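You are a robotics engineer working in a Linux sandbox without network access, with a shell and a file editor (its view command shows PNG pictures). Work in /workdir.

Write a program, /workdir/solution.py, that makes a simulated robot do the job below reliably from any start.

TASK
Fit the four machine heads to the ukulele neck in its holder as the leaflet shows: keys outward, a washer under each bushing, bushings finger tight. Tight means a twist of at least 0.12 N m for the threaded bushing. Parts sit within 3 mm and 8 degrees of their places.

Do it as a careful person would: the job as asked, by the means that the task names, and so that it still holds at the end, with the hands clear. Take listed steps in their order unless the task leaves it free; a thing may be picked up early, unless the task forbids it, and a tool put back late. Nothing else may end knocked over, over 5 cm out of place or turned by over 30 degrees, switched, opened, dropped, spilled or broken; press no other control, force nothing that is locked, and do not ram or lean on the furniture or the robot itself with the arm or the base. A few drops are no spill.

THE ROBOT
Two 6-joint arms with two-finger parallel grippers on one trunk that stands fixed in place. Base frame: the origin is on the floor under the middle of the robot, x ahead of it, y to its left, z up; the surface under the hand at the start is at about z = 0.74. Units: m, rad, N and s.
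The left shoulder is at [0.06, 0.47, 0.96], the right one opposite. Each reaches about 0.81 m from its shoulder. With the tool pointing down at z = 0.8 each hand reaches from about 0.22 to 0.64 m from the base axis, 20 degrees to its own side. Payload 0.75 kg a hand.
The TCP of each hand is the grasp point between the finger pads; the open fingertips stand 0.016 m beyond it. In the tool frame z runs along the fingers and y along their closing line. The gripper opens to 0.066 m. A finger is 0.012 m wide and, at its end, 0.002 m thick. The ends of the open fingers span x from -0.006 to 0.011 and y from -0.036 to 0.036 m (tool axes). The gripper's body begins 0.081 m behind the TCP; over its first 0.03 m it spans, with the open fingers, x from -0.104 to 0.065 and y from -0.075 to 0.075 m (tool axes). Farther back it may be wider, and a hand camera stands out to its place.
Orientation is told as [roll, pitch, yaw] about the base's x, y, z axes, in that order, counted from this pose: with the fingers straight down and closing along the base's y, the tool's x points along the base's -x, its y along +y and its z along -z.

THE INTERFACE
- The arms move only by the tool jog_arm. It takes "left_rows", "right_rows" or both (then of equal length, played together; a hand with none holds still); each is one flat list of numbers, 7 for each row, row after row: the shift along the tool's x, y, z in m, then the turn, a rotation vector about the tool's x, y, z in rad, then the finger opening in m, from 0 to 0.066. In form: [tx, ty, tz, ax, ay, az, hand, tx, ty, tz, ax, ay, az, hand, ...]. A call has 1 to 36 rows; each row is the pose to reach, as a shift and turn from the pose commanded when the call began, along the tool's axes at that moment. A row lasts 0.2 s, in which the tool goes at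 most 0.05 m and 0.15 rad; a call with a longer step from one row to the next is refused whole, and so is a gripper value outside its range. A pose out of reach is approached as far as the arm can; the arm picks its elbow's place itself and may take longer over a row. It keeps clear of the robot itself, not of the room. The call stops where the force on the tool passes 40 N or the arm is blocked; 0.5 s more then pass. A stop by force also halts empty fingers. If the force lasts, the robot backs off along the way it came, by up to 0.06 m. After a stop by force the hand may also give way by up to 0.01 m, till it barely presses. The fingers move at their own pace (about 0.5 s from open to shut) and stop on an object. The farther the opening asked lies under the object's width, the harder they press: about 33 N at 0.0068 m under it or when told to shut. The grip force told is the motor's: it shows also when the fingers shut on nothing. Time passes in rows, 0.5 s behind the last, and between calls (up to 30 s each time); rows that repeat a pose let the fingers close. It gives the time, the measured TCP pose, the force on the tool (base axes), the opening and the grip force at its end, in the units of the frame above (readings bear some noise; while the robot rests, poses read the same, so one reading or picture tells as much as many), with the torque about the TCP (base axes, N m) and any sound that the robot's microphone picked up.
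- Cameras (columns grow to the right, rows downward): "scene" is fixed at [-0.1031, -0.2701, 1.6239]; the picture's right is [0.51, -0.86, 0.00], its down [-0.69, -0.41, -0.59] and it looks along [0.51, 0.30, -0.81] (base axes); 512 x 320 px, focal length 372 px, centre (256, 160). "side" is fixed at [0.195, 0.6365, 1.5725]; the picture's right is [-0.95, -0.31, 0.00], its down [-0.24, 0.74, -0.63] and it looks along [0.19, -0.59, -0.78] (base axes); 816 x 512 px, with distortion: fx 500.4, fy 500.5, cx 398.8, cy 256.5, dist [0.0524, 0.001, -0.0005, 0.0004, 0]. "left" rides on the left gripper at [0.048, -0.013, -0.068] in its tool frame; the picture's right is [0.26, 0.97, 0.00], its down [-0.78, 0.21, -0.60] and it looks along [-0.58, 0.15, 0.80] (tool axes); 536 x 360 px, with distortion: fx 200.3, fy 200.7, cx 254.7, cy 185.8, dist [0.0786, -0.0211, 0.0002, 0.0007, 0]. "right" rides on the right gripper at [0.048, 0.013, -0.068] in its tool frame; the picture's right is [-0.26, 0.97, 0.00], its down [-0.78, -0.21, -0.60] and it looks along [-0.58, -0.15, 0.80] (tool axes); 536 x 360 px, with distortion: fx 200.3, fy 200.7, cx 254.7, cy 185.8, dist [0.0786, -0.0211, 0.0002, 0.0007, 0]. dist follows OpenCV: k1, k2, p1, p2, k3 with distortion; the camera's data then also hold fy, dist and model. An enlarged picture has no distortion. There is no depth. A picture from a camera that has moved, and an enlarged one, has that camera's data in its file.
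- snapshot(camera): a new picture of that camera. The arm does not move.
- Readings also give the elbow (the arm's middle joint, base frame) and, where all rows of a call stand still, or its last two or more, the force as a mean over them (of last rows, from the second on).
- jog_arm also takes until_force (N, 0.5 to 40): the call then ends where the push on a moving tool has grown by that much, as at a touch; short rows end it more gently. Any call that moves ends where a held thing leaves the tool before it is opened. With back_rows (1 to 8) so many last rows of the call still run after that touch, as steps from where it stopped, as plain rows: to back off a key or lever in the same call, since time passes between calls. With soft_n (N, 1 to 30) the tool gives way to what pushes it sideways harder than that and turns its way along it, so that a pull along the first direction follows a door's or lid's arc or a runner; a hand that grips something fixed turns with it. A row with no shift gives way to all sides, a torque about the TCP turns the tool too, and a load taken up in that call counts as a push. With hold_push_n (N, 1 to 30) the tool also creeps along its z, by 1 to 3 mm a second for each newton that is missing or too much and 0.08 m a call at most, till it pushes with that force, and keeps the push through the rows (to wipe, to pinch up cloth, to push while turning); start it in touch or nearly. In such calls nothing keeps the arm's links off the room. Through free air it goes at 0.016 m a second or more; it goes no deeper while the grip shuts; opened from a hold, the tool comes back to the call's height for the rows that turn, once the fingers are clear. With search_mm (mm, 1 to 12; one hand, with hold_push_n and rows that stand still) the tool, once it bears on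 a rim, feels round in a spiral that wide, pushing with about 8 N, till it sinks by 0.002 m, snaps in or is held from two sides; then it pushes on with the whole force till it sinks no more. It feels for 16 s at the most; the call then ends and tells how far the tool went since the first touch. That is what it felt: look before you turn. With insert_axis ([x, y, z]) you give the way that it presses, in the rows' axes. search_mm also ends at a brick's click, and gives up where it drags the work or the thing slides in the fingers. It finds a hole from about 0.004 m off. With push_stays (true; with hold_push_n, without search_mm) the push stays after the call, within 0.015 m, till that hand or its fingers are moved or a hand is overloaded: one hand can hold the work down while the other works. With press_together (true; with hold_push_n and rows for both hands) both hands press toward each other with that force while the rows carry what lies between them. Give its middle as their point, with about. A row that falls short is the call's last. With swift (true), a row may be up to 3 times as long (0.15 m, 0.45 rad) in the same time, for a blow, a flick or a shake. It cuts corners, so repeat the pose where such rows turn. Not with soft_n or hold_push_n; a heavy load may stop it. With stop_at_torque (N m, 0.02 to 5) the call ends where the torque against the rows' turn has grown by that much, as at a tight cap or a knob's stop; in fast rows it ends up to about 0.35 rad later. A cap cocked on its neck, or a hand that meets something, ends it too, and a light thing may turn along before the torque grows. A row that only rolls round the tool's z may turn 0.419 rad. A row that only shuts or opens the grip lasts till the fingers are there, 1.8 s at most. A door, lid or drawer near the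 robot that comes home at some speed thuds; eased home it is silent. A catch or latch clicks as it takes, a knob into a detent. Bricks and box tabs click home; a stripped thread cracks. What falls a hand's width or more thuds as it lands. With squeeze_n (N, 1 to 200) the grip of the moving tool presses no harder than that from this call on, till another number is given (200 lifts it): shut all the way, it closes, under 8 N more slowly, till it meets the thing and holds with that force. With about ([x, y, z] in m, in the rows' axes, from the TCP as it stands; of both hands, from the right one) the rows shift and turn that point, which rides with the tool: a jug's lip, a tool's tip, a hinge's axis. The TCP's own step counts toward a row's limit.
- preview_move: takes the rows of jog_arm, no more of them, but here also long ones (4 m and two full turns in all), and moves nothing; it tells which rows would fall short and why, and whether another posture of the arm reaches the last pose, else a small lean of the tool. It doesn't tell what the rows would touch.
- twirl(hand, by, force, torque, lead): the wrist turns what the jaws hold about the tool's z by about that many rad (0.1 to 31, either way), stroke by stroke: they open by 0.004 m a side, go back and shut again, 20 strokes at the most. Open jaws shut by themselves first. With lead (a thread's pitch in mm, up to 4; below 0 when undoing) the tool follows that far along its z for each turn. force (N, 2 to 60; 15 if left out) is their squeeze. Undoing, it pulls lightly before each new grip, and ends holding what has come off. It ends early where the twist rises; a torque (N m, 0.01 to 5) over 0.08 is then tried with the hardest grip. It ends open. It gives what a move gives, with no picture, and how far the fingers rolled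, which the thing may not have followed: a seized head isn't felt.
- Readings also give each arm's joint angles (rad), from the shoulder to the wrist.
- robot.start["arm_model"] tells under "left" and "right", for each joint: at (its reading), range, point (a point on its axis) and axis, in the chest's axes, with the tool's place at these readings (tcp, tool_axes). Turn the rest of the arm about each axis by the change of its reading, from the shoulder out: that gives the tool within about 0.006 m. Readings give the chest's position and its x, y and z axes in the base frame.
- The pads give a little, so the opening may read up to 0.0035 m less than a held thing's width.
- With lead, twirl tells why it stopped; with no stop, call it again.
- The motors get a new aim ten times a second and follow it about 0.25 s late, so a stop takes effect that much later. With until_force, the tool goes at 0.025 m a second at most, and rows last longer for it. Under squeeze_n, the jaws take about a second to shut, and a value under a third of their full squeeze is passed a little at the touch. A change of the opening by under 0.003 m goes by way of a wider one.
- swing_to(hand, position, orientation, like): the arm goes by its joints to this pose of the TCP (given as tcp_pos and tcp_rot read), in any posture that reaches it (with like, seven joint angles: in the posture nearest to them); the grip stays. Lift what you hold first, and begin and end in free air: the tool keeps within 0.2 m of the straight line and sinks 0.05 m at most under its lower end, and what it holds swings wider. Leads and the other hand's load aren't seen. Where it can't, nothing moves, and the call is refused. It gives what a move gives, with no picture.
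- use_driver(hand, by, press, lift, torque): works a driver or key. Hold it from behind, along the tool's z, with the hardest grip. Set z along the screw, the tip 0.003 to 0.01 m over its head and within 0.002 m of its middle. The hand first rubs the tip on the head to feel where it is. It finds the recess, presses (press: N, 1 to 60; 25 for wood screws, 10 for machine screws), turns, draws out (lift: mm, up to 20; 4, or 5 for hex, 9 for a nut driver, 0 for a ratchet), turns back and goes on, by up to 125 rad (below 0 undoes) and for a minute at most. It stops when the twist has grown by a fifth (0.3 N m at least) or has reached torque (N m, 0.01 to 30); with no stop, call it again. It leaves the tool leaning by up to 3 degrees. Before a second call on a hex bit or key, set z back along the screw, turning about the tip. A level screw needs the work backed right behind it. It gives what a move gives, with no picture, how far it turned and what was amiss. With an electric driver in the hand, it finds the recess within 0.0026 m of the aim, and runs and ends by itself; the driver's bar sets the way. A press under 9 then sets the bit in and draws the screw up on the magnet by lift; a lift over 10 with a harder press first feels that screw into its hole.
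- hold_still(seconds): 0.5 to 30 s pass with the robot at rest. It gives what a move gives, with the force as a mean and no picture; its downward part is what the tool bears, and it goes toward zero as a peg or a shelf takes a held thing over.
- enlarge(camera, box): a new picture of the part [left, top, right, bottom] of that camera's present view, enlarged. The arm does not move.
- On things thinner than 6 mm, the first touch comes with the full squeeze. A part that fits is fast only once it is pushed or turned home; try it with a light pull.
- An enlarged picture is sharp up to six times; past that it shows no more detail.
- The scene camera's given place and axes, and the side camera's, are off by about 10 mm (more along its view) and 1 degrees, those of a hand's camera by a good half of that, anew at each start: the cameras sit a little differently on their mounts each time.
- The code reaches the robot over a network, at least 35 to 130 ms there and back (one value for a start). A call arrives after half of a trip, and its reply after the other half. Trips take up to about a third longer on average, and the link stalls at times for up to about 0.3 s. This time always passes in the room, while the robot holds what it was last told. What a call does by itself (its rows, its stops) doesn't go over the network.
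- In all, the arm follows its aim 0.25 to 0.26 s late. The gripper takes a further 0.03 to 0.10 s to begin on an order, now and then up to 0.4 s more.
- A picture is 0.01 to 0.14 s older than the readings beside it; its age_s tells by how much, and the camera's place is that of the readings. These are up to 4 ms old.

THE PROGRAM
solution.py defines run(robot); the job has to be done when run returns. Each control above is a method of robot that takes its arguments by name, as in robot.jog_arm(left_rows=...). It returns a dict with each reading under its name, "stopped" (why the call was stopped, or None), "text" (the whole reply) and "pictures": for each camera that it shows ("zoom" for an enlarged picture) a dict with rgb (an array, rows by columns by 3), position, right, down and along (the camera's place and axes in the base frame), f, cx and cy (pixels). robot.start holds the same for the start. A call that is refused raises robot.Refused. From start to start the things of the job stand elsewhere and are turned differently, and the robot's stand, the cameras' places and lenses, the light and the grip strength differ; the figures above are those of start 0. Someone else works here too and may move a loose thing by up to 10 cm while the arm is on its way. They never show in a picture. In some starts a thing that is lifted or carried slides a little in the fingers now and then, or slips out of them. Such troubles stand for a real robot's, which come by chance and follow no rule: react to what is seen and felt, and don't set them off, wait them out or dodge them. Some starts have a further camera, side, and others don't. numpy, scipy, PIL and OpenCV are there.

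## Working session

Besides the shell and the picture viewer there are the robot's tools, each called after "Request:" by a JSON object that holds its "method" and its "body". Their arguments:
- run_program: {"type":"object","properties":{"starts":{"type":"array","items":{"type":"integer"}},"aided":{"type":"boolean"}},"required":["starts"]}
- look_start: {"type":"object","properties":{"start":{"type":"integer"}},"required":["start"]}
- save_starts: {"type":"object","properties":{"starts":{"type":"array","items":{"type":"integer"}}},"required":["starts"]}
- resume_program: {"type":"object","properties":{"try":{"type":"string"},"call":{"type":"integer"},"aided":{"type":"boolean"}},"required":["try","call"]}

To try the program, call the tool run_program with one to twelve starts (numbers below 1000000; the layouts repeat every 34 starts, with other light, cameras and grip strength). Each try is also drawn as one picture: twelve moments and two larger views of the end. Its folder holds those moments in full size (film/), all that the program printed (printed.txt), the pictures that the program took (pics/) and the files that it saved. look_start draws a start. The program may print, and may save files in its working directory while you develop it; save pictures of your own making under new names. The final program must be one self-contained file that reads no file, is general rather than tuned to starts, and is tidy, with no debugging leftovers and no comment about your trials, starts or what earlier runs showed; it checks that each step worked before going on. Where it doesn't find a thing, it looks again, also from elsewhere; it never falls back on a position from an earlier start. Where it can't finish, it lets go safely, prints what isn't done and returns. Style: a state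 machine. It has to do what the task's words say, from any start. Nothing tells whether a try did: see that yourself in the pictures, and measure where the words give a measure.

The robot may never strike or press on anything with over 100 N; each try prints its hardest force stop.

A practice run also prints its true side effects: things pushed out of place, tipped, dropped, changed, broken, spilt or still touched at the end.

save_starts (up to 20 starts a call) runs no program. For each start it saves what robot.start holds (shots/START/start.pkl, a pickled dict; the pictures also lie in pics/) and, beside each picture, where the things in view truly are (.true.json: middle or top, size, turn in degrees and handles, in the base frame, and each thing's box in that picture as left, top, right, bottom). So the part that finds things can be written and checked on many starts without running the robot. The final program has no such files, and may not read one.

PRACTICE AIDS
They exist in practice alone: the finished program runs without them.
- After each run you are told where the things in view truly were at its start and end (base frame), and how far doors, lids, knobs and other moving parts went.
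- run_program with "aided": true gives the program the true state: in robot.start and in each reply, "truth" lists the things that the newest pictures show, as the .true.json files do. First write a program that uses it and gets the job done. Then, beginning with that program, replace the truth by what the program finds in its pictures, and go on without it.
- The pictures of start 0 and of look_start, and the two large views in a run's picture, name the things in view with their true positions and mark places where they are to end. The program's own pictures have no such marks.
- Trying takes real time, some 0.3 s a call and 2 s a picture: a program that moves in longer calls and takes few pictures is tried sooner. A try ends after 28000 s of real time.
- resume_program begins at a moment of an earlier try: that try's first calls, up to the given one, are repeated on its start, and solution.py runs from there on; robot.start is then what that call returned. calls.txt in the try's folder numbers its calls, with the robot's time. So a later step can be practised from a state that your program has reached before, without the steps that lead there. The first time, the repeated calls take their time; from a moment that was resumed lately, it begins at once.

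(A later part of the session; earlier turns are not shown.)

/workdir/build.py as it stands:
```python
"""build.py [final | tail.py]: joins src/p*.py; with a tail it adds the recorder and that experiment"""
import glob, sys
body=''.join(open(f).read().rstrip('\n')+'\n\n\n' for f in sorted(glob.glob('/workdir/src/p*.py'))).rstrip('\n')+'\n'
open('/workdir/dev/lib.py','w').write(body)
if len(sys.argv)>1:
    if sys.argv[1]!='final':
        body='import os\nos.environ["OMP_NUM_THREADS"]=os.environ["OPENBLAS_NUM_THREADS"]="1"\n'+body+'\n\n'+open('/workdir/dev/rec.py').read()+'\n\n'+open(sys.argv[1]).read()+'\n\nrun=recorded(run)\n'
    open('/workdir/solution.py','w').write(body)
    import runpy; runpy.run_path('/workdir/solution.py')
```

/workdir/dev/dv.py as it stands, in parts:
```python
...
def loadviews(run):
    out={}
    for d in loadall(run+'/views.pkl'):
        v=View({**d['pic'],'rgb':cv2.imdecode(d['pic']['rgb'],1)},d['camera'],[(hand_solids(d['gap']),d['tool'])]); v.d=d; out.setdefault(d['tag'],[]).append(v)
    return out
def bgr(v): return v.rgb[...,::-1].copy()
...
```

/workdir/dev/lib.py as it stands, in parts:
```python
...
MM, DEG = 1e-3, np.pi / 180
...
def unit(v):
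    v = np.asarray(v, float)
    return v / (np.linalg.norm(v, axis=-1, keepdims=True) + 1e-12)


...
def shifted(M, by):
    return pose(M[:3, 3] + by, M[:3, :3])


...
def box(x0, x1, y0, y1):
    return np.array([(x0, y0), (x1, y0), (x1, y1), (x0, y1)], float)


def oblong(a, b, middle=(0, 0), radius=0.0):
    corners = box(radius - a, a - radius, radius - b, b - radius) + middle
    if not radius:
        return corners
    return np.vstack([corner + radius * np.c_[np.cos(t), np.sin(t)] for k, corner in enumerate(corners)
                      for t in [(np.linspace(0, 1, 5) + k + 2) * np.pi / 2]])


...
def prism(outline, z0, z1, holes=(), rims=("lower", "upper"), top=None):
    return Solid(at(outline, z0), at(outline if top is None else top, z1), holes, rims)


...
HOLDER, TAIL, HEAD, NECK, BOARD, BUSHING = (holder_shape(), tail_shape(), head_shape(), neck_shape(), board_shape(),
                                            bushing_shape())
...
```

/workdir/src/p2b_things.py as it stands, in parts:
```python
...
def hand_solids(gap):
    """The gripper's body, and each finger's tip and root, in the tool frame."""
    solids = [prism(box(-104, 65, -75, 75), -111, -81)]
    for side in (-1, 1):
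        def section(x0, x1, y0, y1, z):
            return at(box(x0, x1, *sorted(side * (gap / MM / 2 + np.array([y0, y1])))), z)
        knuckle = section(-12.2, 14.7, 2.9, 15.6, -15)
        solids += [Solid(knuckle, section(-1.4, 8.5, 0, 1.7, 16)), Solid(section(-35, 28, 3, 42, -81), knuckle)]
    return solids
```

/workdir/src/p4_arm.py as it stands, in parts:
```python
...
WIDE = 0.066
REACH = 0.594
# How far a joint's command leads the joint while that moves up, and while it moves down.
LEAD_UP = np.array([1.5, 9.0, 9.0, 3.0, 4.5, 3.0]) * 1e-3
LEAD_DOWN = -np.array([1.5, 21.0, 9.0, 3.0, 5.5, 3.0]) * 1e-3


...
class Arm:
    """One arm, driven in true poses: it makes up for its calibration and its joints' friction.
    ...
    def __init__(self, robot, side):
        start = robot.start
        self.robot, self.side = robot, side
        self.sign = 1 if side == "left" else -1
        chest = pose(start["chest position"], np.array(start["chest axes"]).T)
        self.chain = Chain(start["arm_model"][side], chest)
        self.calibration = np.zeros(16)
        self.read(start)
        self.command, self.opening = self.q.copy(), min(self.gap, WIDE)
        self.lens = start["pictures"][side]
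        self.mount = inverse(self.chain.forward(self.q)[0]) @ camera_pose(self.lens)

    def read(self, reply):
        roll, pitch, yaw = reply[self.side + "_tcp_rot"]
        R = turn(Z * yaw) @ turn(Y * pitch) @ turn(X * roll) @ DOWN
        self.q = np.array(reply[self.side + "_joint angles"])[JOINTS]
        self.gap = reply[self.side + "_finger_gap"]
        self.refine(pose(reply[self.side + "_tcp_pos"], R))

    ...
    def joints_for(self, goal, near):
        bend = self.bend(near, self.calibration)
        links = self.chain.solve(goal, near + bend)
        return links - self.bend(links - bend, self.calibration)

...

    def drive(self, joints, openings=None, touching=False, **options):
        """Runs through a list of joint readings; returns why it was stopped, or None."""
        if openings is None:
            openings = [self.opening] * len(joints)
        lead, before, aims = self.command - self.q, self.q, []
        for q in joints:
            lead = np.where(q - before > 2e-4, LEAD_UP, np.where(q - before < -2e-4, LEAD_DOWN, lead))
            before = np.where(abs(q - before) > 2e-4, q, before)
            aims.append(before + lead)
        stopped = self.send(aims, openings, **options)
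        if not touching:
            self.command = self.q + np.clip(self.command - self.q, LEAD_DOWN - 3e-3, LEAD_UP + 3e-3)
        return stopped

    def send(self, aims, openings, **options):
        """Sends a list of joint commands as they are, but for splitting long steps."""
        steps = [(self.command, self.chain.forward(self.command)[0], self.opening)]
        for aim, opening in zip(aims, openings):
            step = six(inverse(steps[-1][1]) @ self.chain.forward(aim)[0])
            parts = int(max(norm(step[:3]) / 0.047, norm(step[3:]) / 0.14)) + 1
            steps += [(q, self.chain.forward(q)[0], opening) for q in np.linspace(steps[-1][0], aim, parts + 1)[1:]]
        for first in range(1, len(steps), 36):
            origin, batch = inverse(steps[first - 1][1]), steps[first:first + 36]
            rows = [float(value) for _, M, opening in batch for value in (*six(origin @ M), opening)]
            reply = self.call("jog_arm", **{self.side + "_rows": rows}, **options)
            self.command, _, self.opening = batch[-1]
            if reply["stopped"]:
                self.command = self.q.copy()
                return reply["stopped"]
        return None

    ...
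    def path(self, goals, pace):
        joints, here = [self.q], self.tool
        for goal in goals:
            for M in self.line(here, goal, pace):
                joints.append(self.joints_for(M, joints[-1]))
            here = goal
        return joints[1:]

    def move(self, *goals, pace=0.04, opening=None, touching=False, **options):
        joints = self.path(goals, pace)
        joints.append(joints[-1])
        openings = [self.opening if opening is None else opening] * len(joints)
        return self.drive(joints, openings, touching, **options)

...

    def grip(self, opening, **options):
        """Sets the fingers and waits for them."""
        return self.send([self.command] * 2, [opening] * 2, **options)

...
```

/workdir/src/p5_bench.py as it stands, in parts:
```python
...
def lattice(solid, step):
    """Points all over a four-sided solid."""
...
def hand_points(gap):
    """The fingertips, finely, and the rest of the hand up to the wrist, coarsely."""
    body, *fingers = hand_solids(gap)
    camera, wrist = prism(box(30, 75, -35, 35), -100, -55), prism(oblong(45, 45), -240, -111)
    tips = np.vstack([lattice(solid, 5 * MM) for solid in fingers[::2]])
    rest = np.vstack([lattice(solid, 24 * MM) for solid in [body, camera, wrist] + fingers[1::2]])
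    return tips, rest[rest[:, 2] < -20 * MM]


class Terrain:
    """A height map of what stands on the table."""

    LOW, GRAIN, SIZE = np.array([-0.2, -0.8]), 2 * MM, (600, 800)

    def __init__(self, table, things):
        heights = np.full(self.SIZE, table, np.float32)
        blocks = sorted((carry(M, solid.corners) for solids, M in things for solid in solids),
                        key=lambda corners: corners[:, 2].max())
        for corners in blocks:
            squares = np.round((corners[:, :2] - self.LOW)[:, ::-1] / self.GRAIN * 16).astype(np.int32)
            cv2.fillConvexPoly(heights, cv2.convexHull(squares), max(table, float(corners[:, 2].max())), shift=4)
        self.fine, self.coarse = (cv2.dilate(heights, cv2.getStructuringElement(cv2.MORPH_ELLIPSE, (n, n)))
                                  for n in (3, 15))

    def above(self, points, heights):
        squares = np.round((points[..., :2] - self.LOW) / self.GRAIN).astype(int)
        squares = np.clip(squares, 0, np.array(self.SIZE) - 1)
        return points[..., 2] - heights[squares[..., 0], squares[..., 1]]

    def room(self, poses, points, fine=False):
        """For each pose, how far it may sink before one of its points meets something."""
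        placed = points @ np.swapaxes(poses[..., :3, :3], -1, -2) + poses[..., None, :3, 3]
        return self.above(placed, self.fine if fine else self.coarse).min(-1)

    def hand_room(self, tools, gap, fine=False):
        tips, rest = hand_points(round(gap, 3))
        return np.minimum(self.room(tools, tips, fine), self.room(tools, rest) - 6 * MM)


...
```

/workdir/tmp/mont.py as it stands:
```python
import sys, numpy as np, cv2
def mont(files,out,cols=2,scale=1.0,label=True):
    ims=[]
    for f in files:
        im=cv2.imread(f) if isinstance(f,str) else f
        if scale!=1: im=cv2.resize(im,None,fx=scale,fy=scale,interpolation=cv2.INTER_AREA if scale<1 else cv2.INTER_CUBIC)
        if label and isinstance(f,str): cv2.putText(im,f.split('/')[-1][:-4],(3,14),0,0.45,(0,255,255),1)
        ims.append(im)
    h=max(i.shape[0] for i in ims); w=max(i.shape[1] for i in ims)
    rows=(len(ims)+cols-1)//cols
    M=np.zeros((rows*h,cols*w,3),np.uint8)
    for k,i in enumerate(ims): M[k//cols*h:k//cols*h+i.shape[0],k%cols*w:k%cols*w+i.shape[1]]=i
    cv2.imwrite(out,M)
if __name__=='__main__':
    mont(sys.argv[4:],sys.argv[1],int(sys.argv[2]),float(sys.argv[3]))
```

View /workdir/tmp/lay.png

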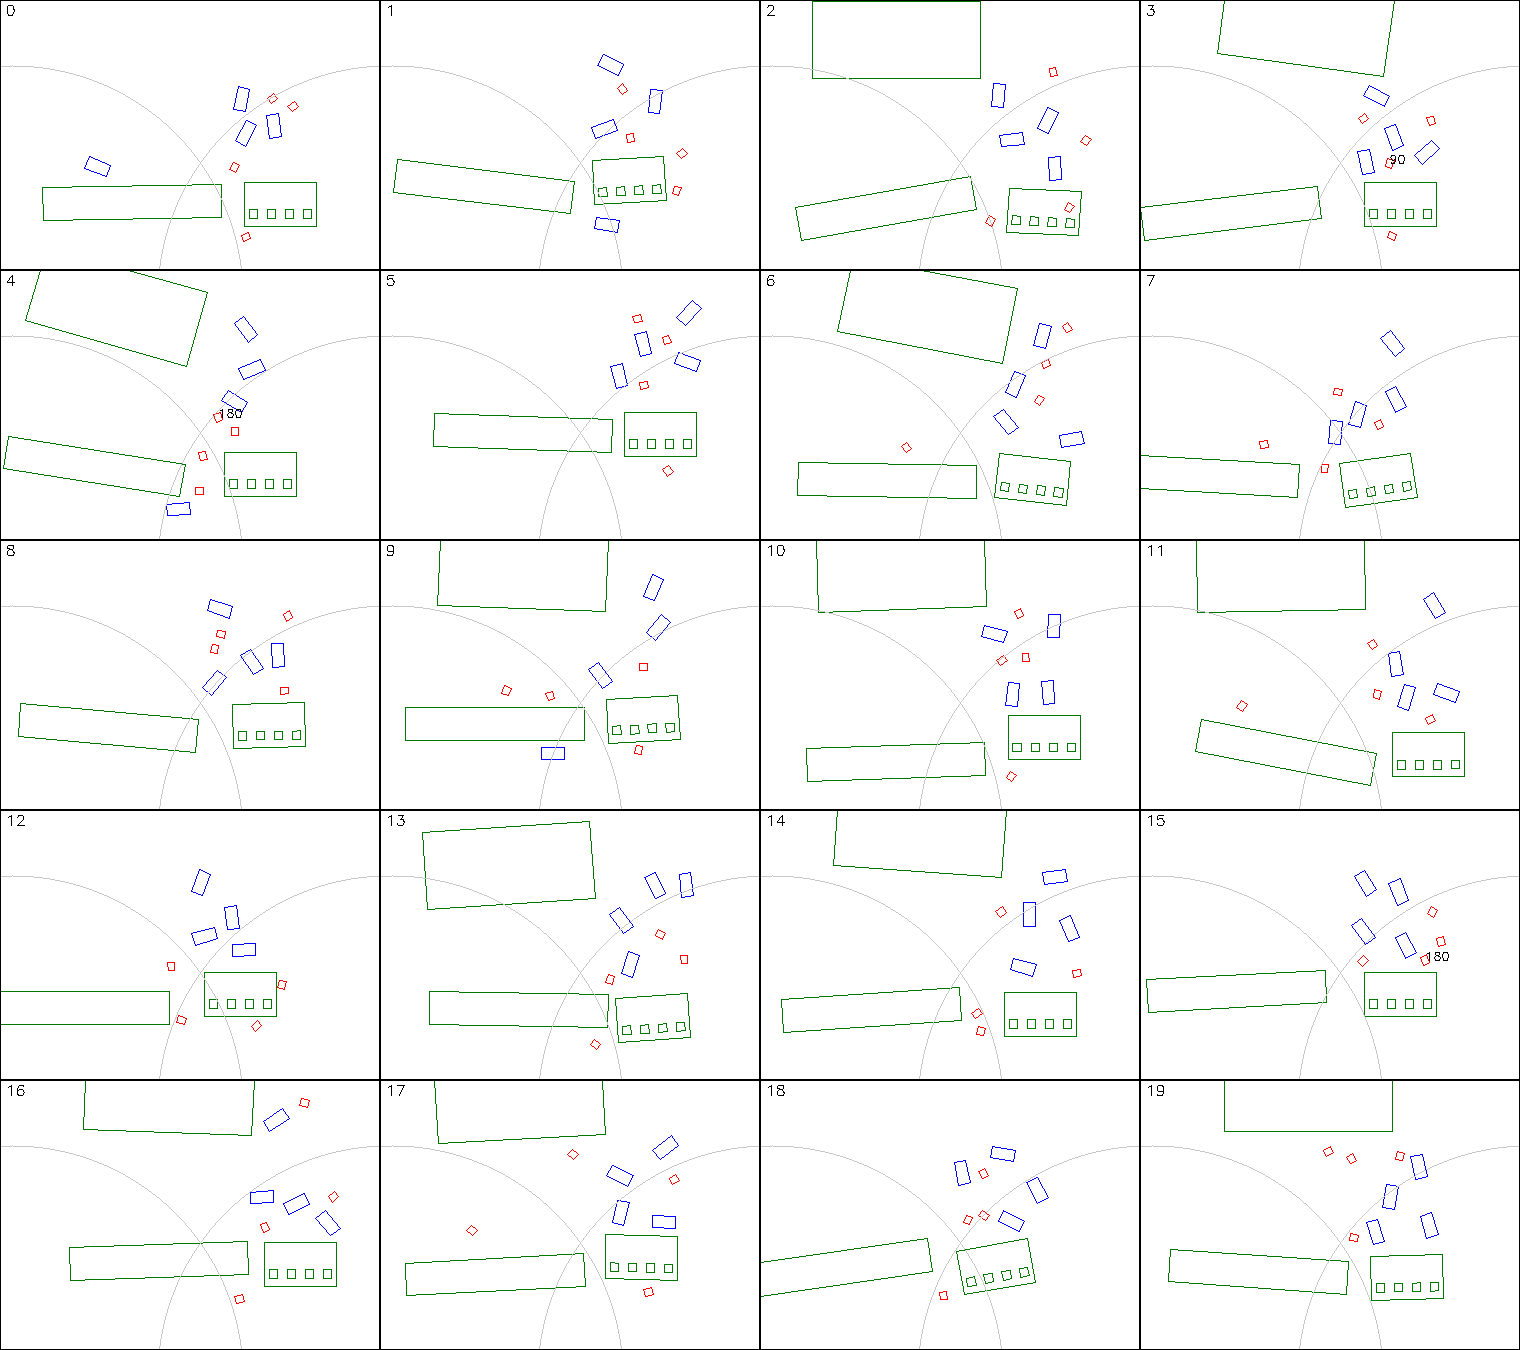

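```bash
cd /workdir && python3 - <<'E'
import re
s=open('src/p4_arm.py').read()
s=s.replace('''# How far a joint's command leads the joint while that moves up, and while it moves down.
LEAD_UP = np.array([1.5, 9.0, 9.0, 3.0, 4.5, 3.0]) * 1e-3
LEAD_DOWN = -np.array([1.5, 21.0, 9.0, 3.0, 5.5, 3.0]) * 1e-3
''','''# How far friction makes each joint trail its command.
TRAIL = np.array([1.5, 15.0, 9.0, 3.0, 5.0, 3.0]) * 1e-3
''')
s=s.replace('''        self.command, self.opening = self.q.copy(), min(self.gap, WIDE)
''','''        self.command, self.lead, self.opening = self.q.copy(), np.zeros(6), min(self.gap, WIDE)
''')
a=s.index('    def drive('); b=s.index('    def send(')
s=s[:a]+'''    def drive(self, joints, openings=None, learn=1.0, **options):
        """Runs through a list of joint readings; returns why it was stopped, or None.

        learn is the share of the final miss that later moves make up for; in touch it must be 0.
        """
        if openings is None:
            openings = [self.opening] * len(joints)
        before, aims = self.command - self.lead, []
        for q in joints:
            moves = abs(q - before) > 2e-4
            self.lead = np.where(moves, np.sign(q - before) * TRAIL, self.lead)
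            before = np.where(moves, q, before)
            aims.append(before + self.lead)
        stopped = self.send(aims, openings, **options)
        self.command = self.command + learn * (self.q + self.lead - self.command)
        return stopped

'''+s[b:]
s=s.replace('''                self.command = self.q.copy()
                return reply["stopped"]''','''                self.command, self.lead = self.q.copy(), np.zeros(6)
                return reply["stopped"]''')
a=s.index('    def move('); b=s.index('    def grip(')
s=s[:a]+'''    def move(self, *goals, pace=0.04, opening=None, **options):
        joints = self.path(goals, pace)
        joints.append(joints[-1])
        return self.drive(joints, [self.opening if opening is None else opening] * len(joints), **options)

    def descend(self, goal, rise=25 * MM, beyond=0.0, **options):
        """Goes up, and comes down on the goal with all joints in steady motion.

        Joints that start from rest stick and jump; after such a run-up they stop where they stopped before.
        """
        joints = self.path([shifted(goal, Z * rise)], 12 * MM)
        lead_in, run = joints[:-1], joints[-1:]
        for height in [*np.arange(rise - 5 * MM, MM - beyond, -5 * MM), -beyond]:
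            run.append(self.joints_for(shifted(goal, Z * height), run[-1]))
        way = np.where(run[4] > run[3], 1, -1)
        slack = way * np.maximum(0.01 - way * (run[3] - run[0]), 0)
        run[:3] = [q - slack * share for q, share in zip(run, (1, 2 / 3, 1 / 3))]
        return self.drive([*lead_in, run[0], run[0], *run, run[-1]], **options)

'''+s[b:]
open('src/p4_arm.py','w').write(s)
s=open('src/p2b_things.py').read()
s=s.replace('''    """The gripper's body, and each finger's tip and root, in the tool frame."""
    solids = [prism(box(-104, 65, -75, 75), -111, -81)]
''','''    """Each finger's tip and root, in the tool frame."""
    solids = []
''')
s=s.replace("section(-35, 28, 3, 42, -81)","section(-37, 30, 3, 42, -75)")
s+='''

# The gripper's rail, its two cameras and the wrist, in the tool frame.
PALM = [prism(box(-27, 22, -75, 75), -103, -75), prism(box(25, 67, -25, 25), -100, -64),
        prism(box(-112, -30, -30, 30), -142, -93), prism(oblong(40, 40), -250, -103)]
'''
open('src/p2b_things.py','w').write(s)
s=open('src/p5_bench.py').read()
a=s.index('    body, *fingers = hand_solids(gap)'); b=s.index('class Terrain')
s=s[:a]+'''    fingers = hand_solids(gap)
    tips = np.vstack([lattice(solid, 5 * MM) for solid in fingers[::2]])
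    rest = np.vstack([lattice(solid, 24 * MM) for solid in PALM + fingers[1::2]])
    return tips, rest[rest[:, 2] < -20 * MM]


'''+s[b:]
open('src/p5_bench.py','w').write(s)
E
python3 build.py && python3 -c "
exec(open('dev/dv.py').read())
t,r=hand_points(0.02); print(len(t),len(r))
import pickle
st=pickle.load(open('shots/0/start.pkl','rb'))
class R: start=st
a=Arm(R,'left'); print(a.chain.hand,a.chain.shoulder,[j for j in st['arm_model']['left']['range']])
V=loadviews('runs/009_start3'); print({k:len(v) for k,v in V.items()})
V2=loadviews('runs/009_start15')
cv2.imwrite('tmp/a.png',np.vstack([np.hstack([cv2.resize(bgr(v),(536,360)) for v in (W['leaflet']*3)[:3]]) for W in (V,V2)]))
"
```

```text
280 472
0.19982667489708772 [0.06 0.47 0.96] [[-3.05433, 3.05433], [-1.81514, 1.22173], [0.0, 0.0], [0.03491, 3.10669], [-3.05433, 3.05433], [-1.8326, 2.19911], [-3.05433, 3.05433]]
{'head': 9, 'bush0': 8, 'washer': 7, 'board': 6, 'hstock': 7, 'neckA': 7, 'neckB': 7, 'heel': 7, 'cradle': 7, 'tail': 4, 'leaflet': 6, 'platform': 2, 'hand': 3}
```

View /workdir/tmp/a.png

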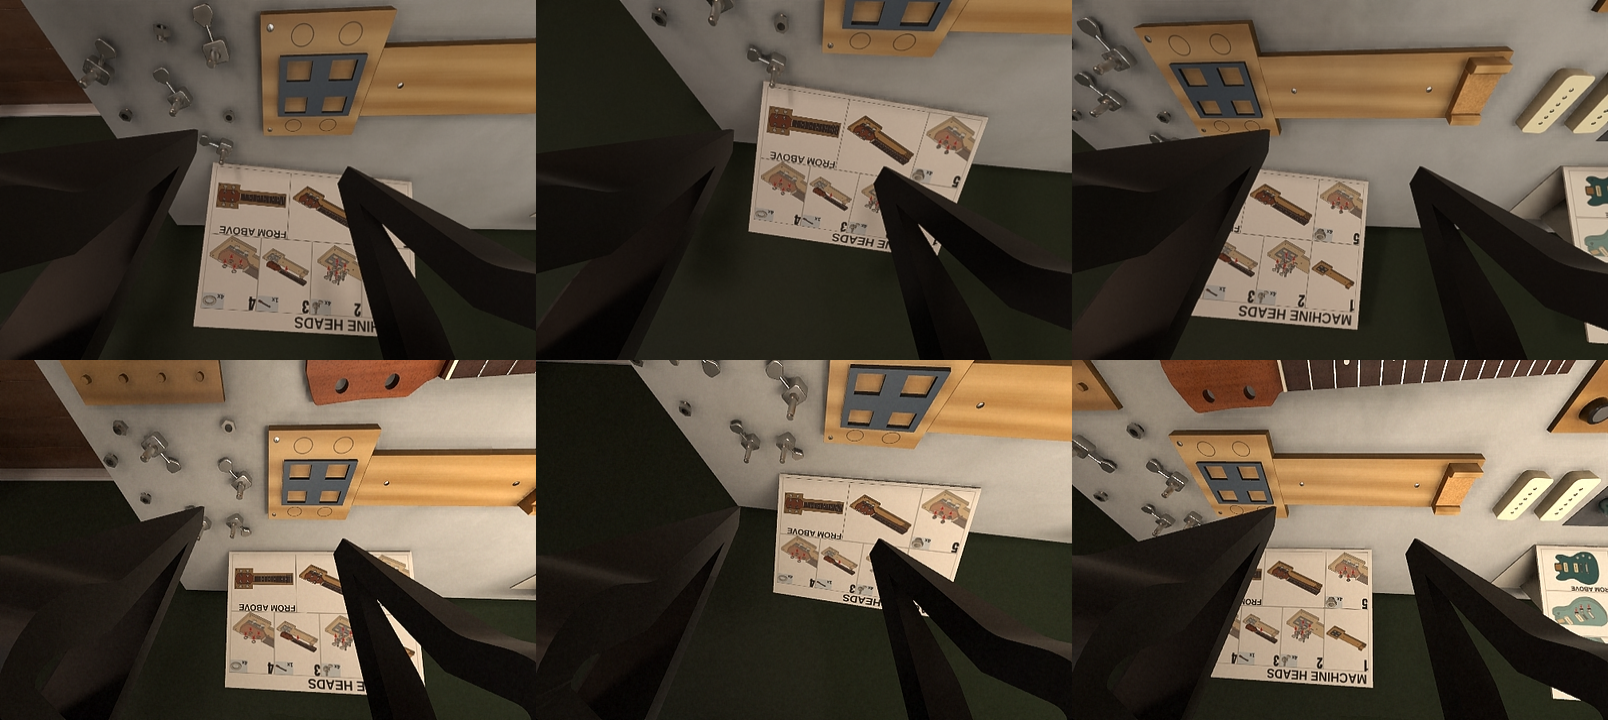

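```bash
cd /workdir && cat > tmp/rests.py <<'E'
exec(open('dev/dv.py').read())
from scipy.spatial import ConvexHull
def com(shape):
    lo,hi=shape.corners.min(0),shape.corners.max(0); P=np.random.default_rng(0).uniform(lo,hi,(400000,3))
    ins=np.zeros(len(P),bool)
    for s in shape.solids:
        i=((P@s.normals.T)<=s.offsets).all(1)
        for h in s.holes: i&=~((P@h.normals.T)<=h.offsets).all(1)
        ins|=i
    return P[ins].mean(0),ins.mean()*np.prod(hi-lo)*1e6
for name,sh in (('head',HEAD),('bush',BUSHING),('neck',NECK)):
    c,vol=com(sh); print(name,c*1000,vol)
    if name=='neck': break
    V=sh.corners-c; D=unit(np.random.default_rng(1).normal(size=(1500,3)))
    for it in range(1500):
        S=D@V.T; p=V[S.argmax(1)]; g=p-D*(p*D).sum(1)[:,None]; D=unit(D-unit(g)*0.02*(1-it/1500)**2)
    out=[]
    for d in D:
        for o in out:
            if o[0]@d>0.995: o[1]+=1; break
        else: out.append([d,1])
    for d,n in sorted(out,key=lambda o:-o[1]): print('  down',np.round(d,3).tolist(),'share %.2f'%(n/1500),'lean %.0f'%(np.arccos(-d[2])/DEG),'h %.1f'%((V@d).max()*1000))
E
python3 tmp/rests.py
```

```text
head [ 3.68 -0.   11.6 ] 14.437017000000003
  down [0.0, -1.0, 0.0] share 0.27 lean 90 h 14.7
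  down [-0.0, 0.0, -1.0] share 0.26 lean 0 h 11.6
  down [0.0, 1.0, 0.0] share 0.24 lean 90 h 14.7
  down [-1.0, 0.0, 0.0] share 0.18 lean 90 h 15.4
  down [0.668, 0.0, 0.744] share 0.03 lean 138 h 28.7
  down [1.0, 0.0, 0.0] share 0.00 lean 90 h 41.6
bush [ 0.01 -0.02  9.5 ] 1.2080012718586466
  down [-0.0, 0.0, 1.0] share 0.29 lean 180 h 4.0
  down [0.0, 0.0, -1.0] share 0.08 lean 0 h 9.5
  down [0.866, 0.5, -0.0] share 0.06 lean 90 h 8.5
  down [-0.866, 0.5, -0.0] share 0.06 lean 90 h 8.5
  down [0.866, -0.5, -0.0] share 0.06 lean 90 h 8.5
  down [-0.807, -0.466, -0.362] share 0.05 lean 69 h 8.8
  down [0.807, -0.466, -0.362] share 0.05 lean 69 h 8.8
  down [-0.866, -0.5, -0.0] share 0.05 lean 90 h 8.5
  down [-0.0, 0.932, -0.362] share 0.05 lean 69 h 8.8
  down [0.0, -1.0, -0.0] share 0.05 lean 90 h 8.5
  down [-0.807, 0.466, -0.362] share 0.05 lean 69 h 8.8
  down [0.0, -0.932, -0.362] share 0.05 lean 69 h 8.8
  down [0.0, 1.0, 0.0] share 0.05 lean 90 h 8.5
  down [0.807, 0.466, -0.362] share 0.05 lean 69 h 8.8
neck [-168.62   -0.04   10.98] 497.40137412576007
```

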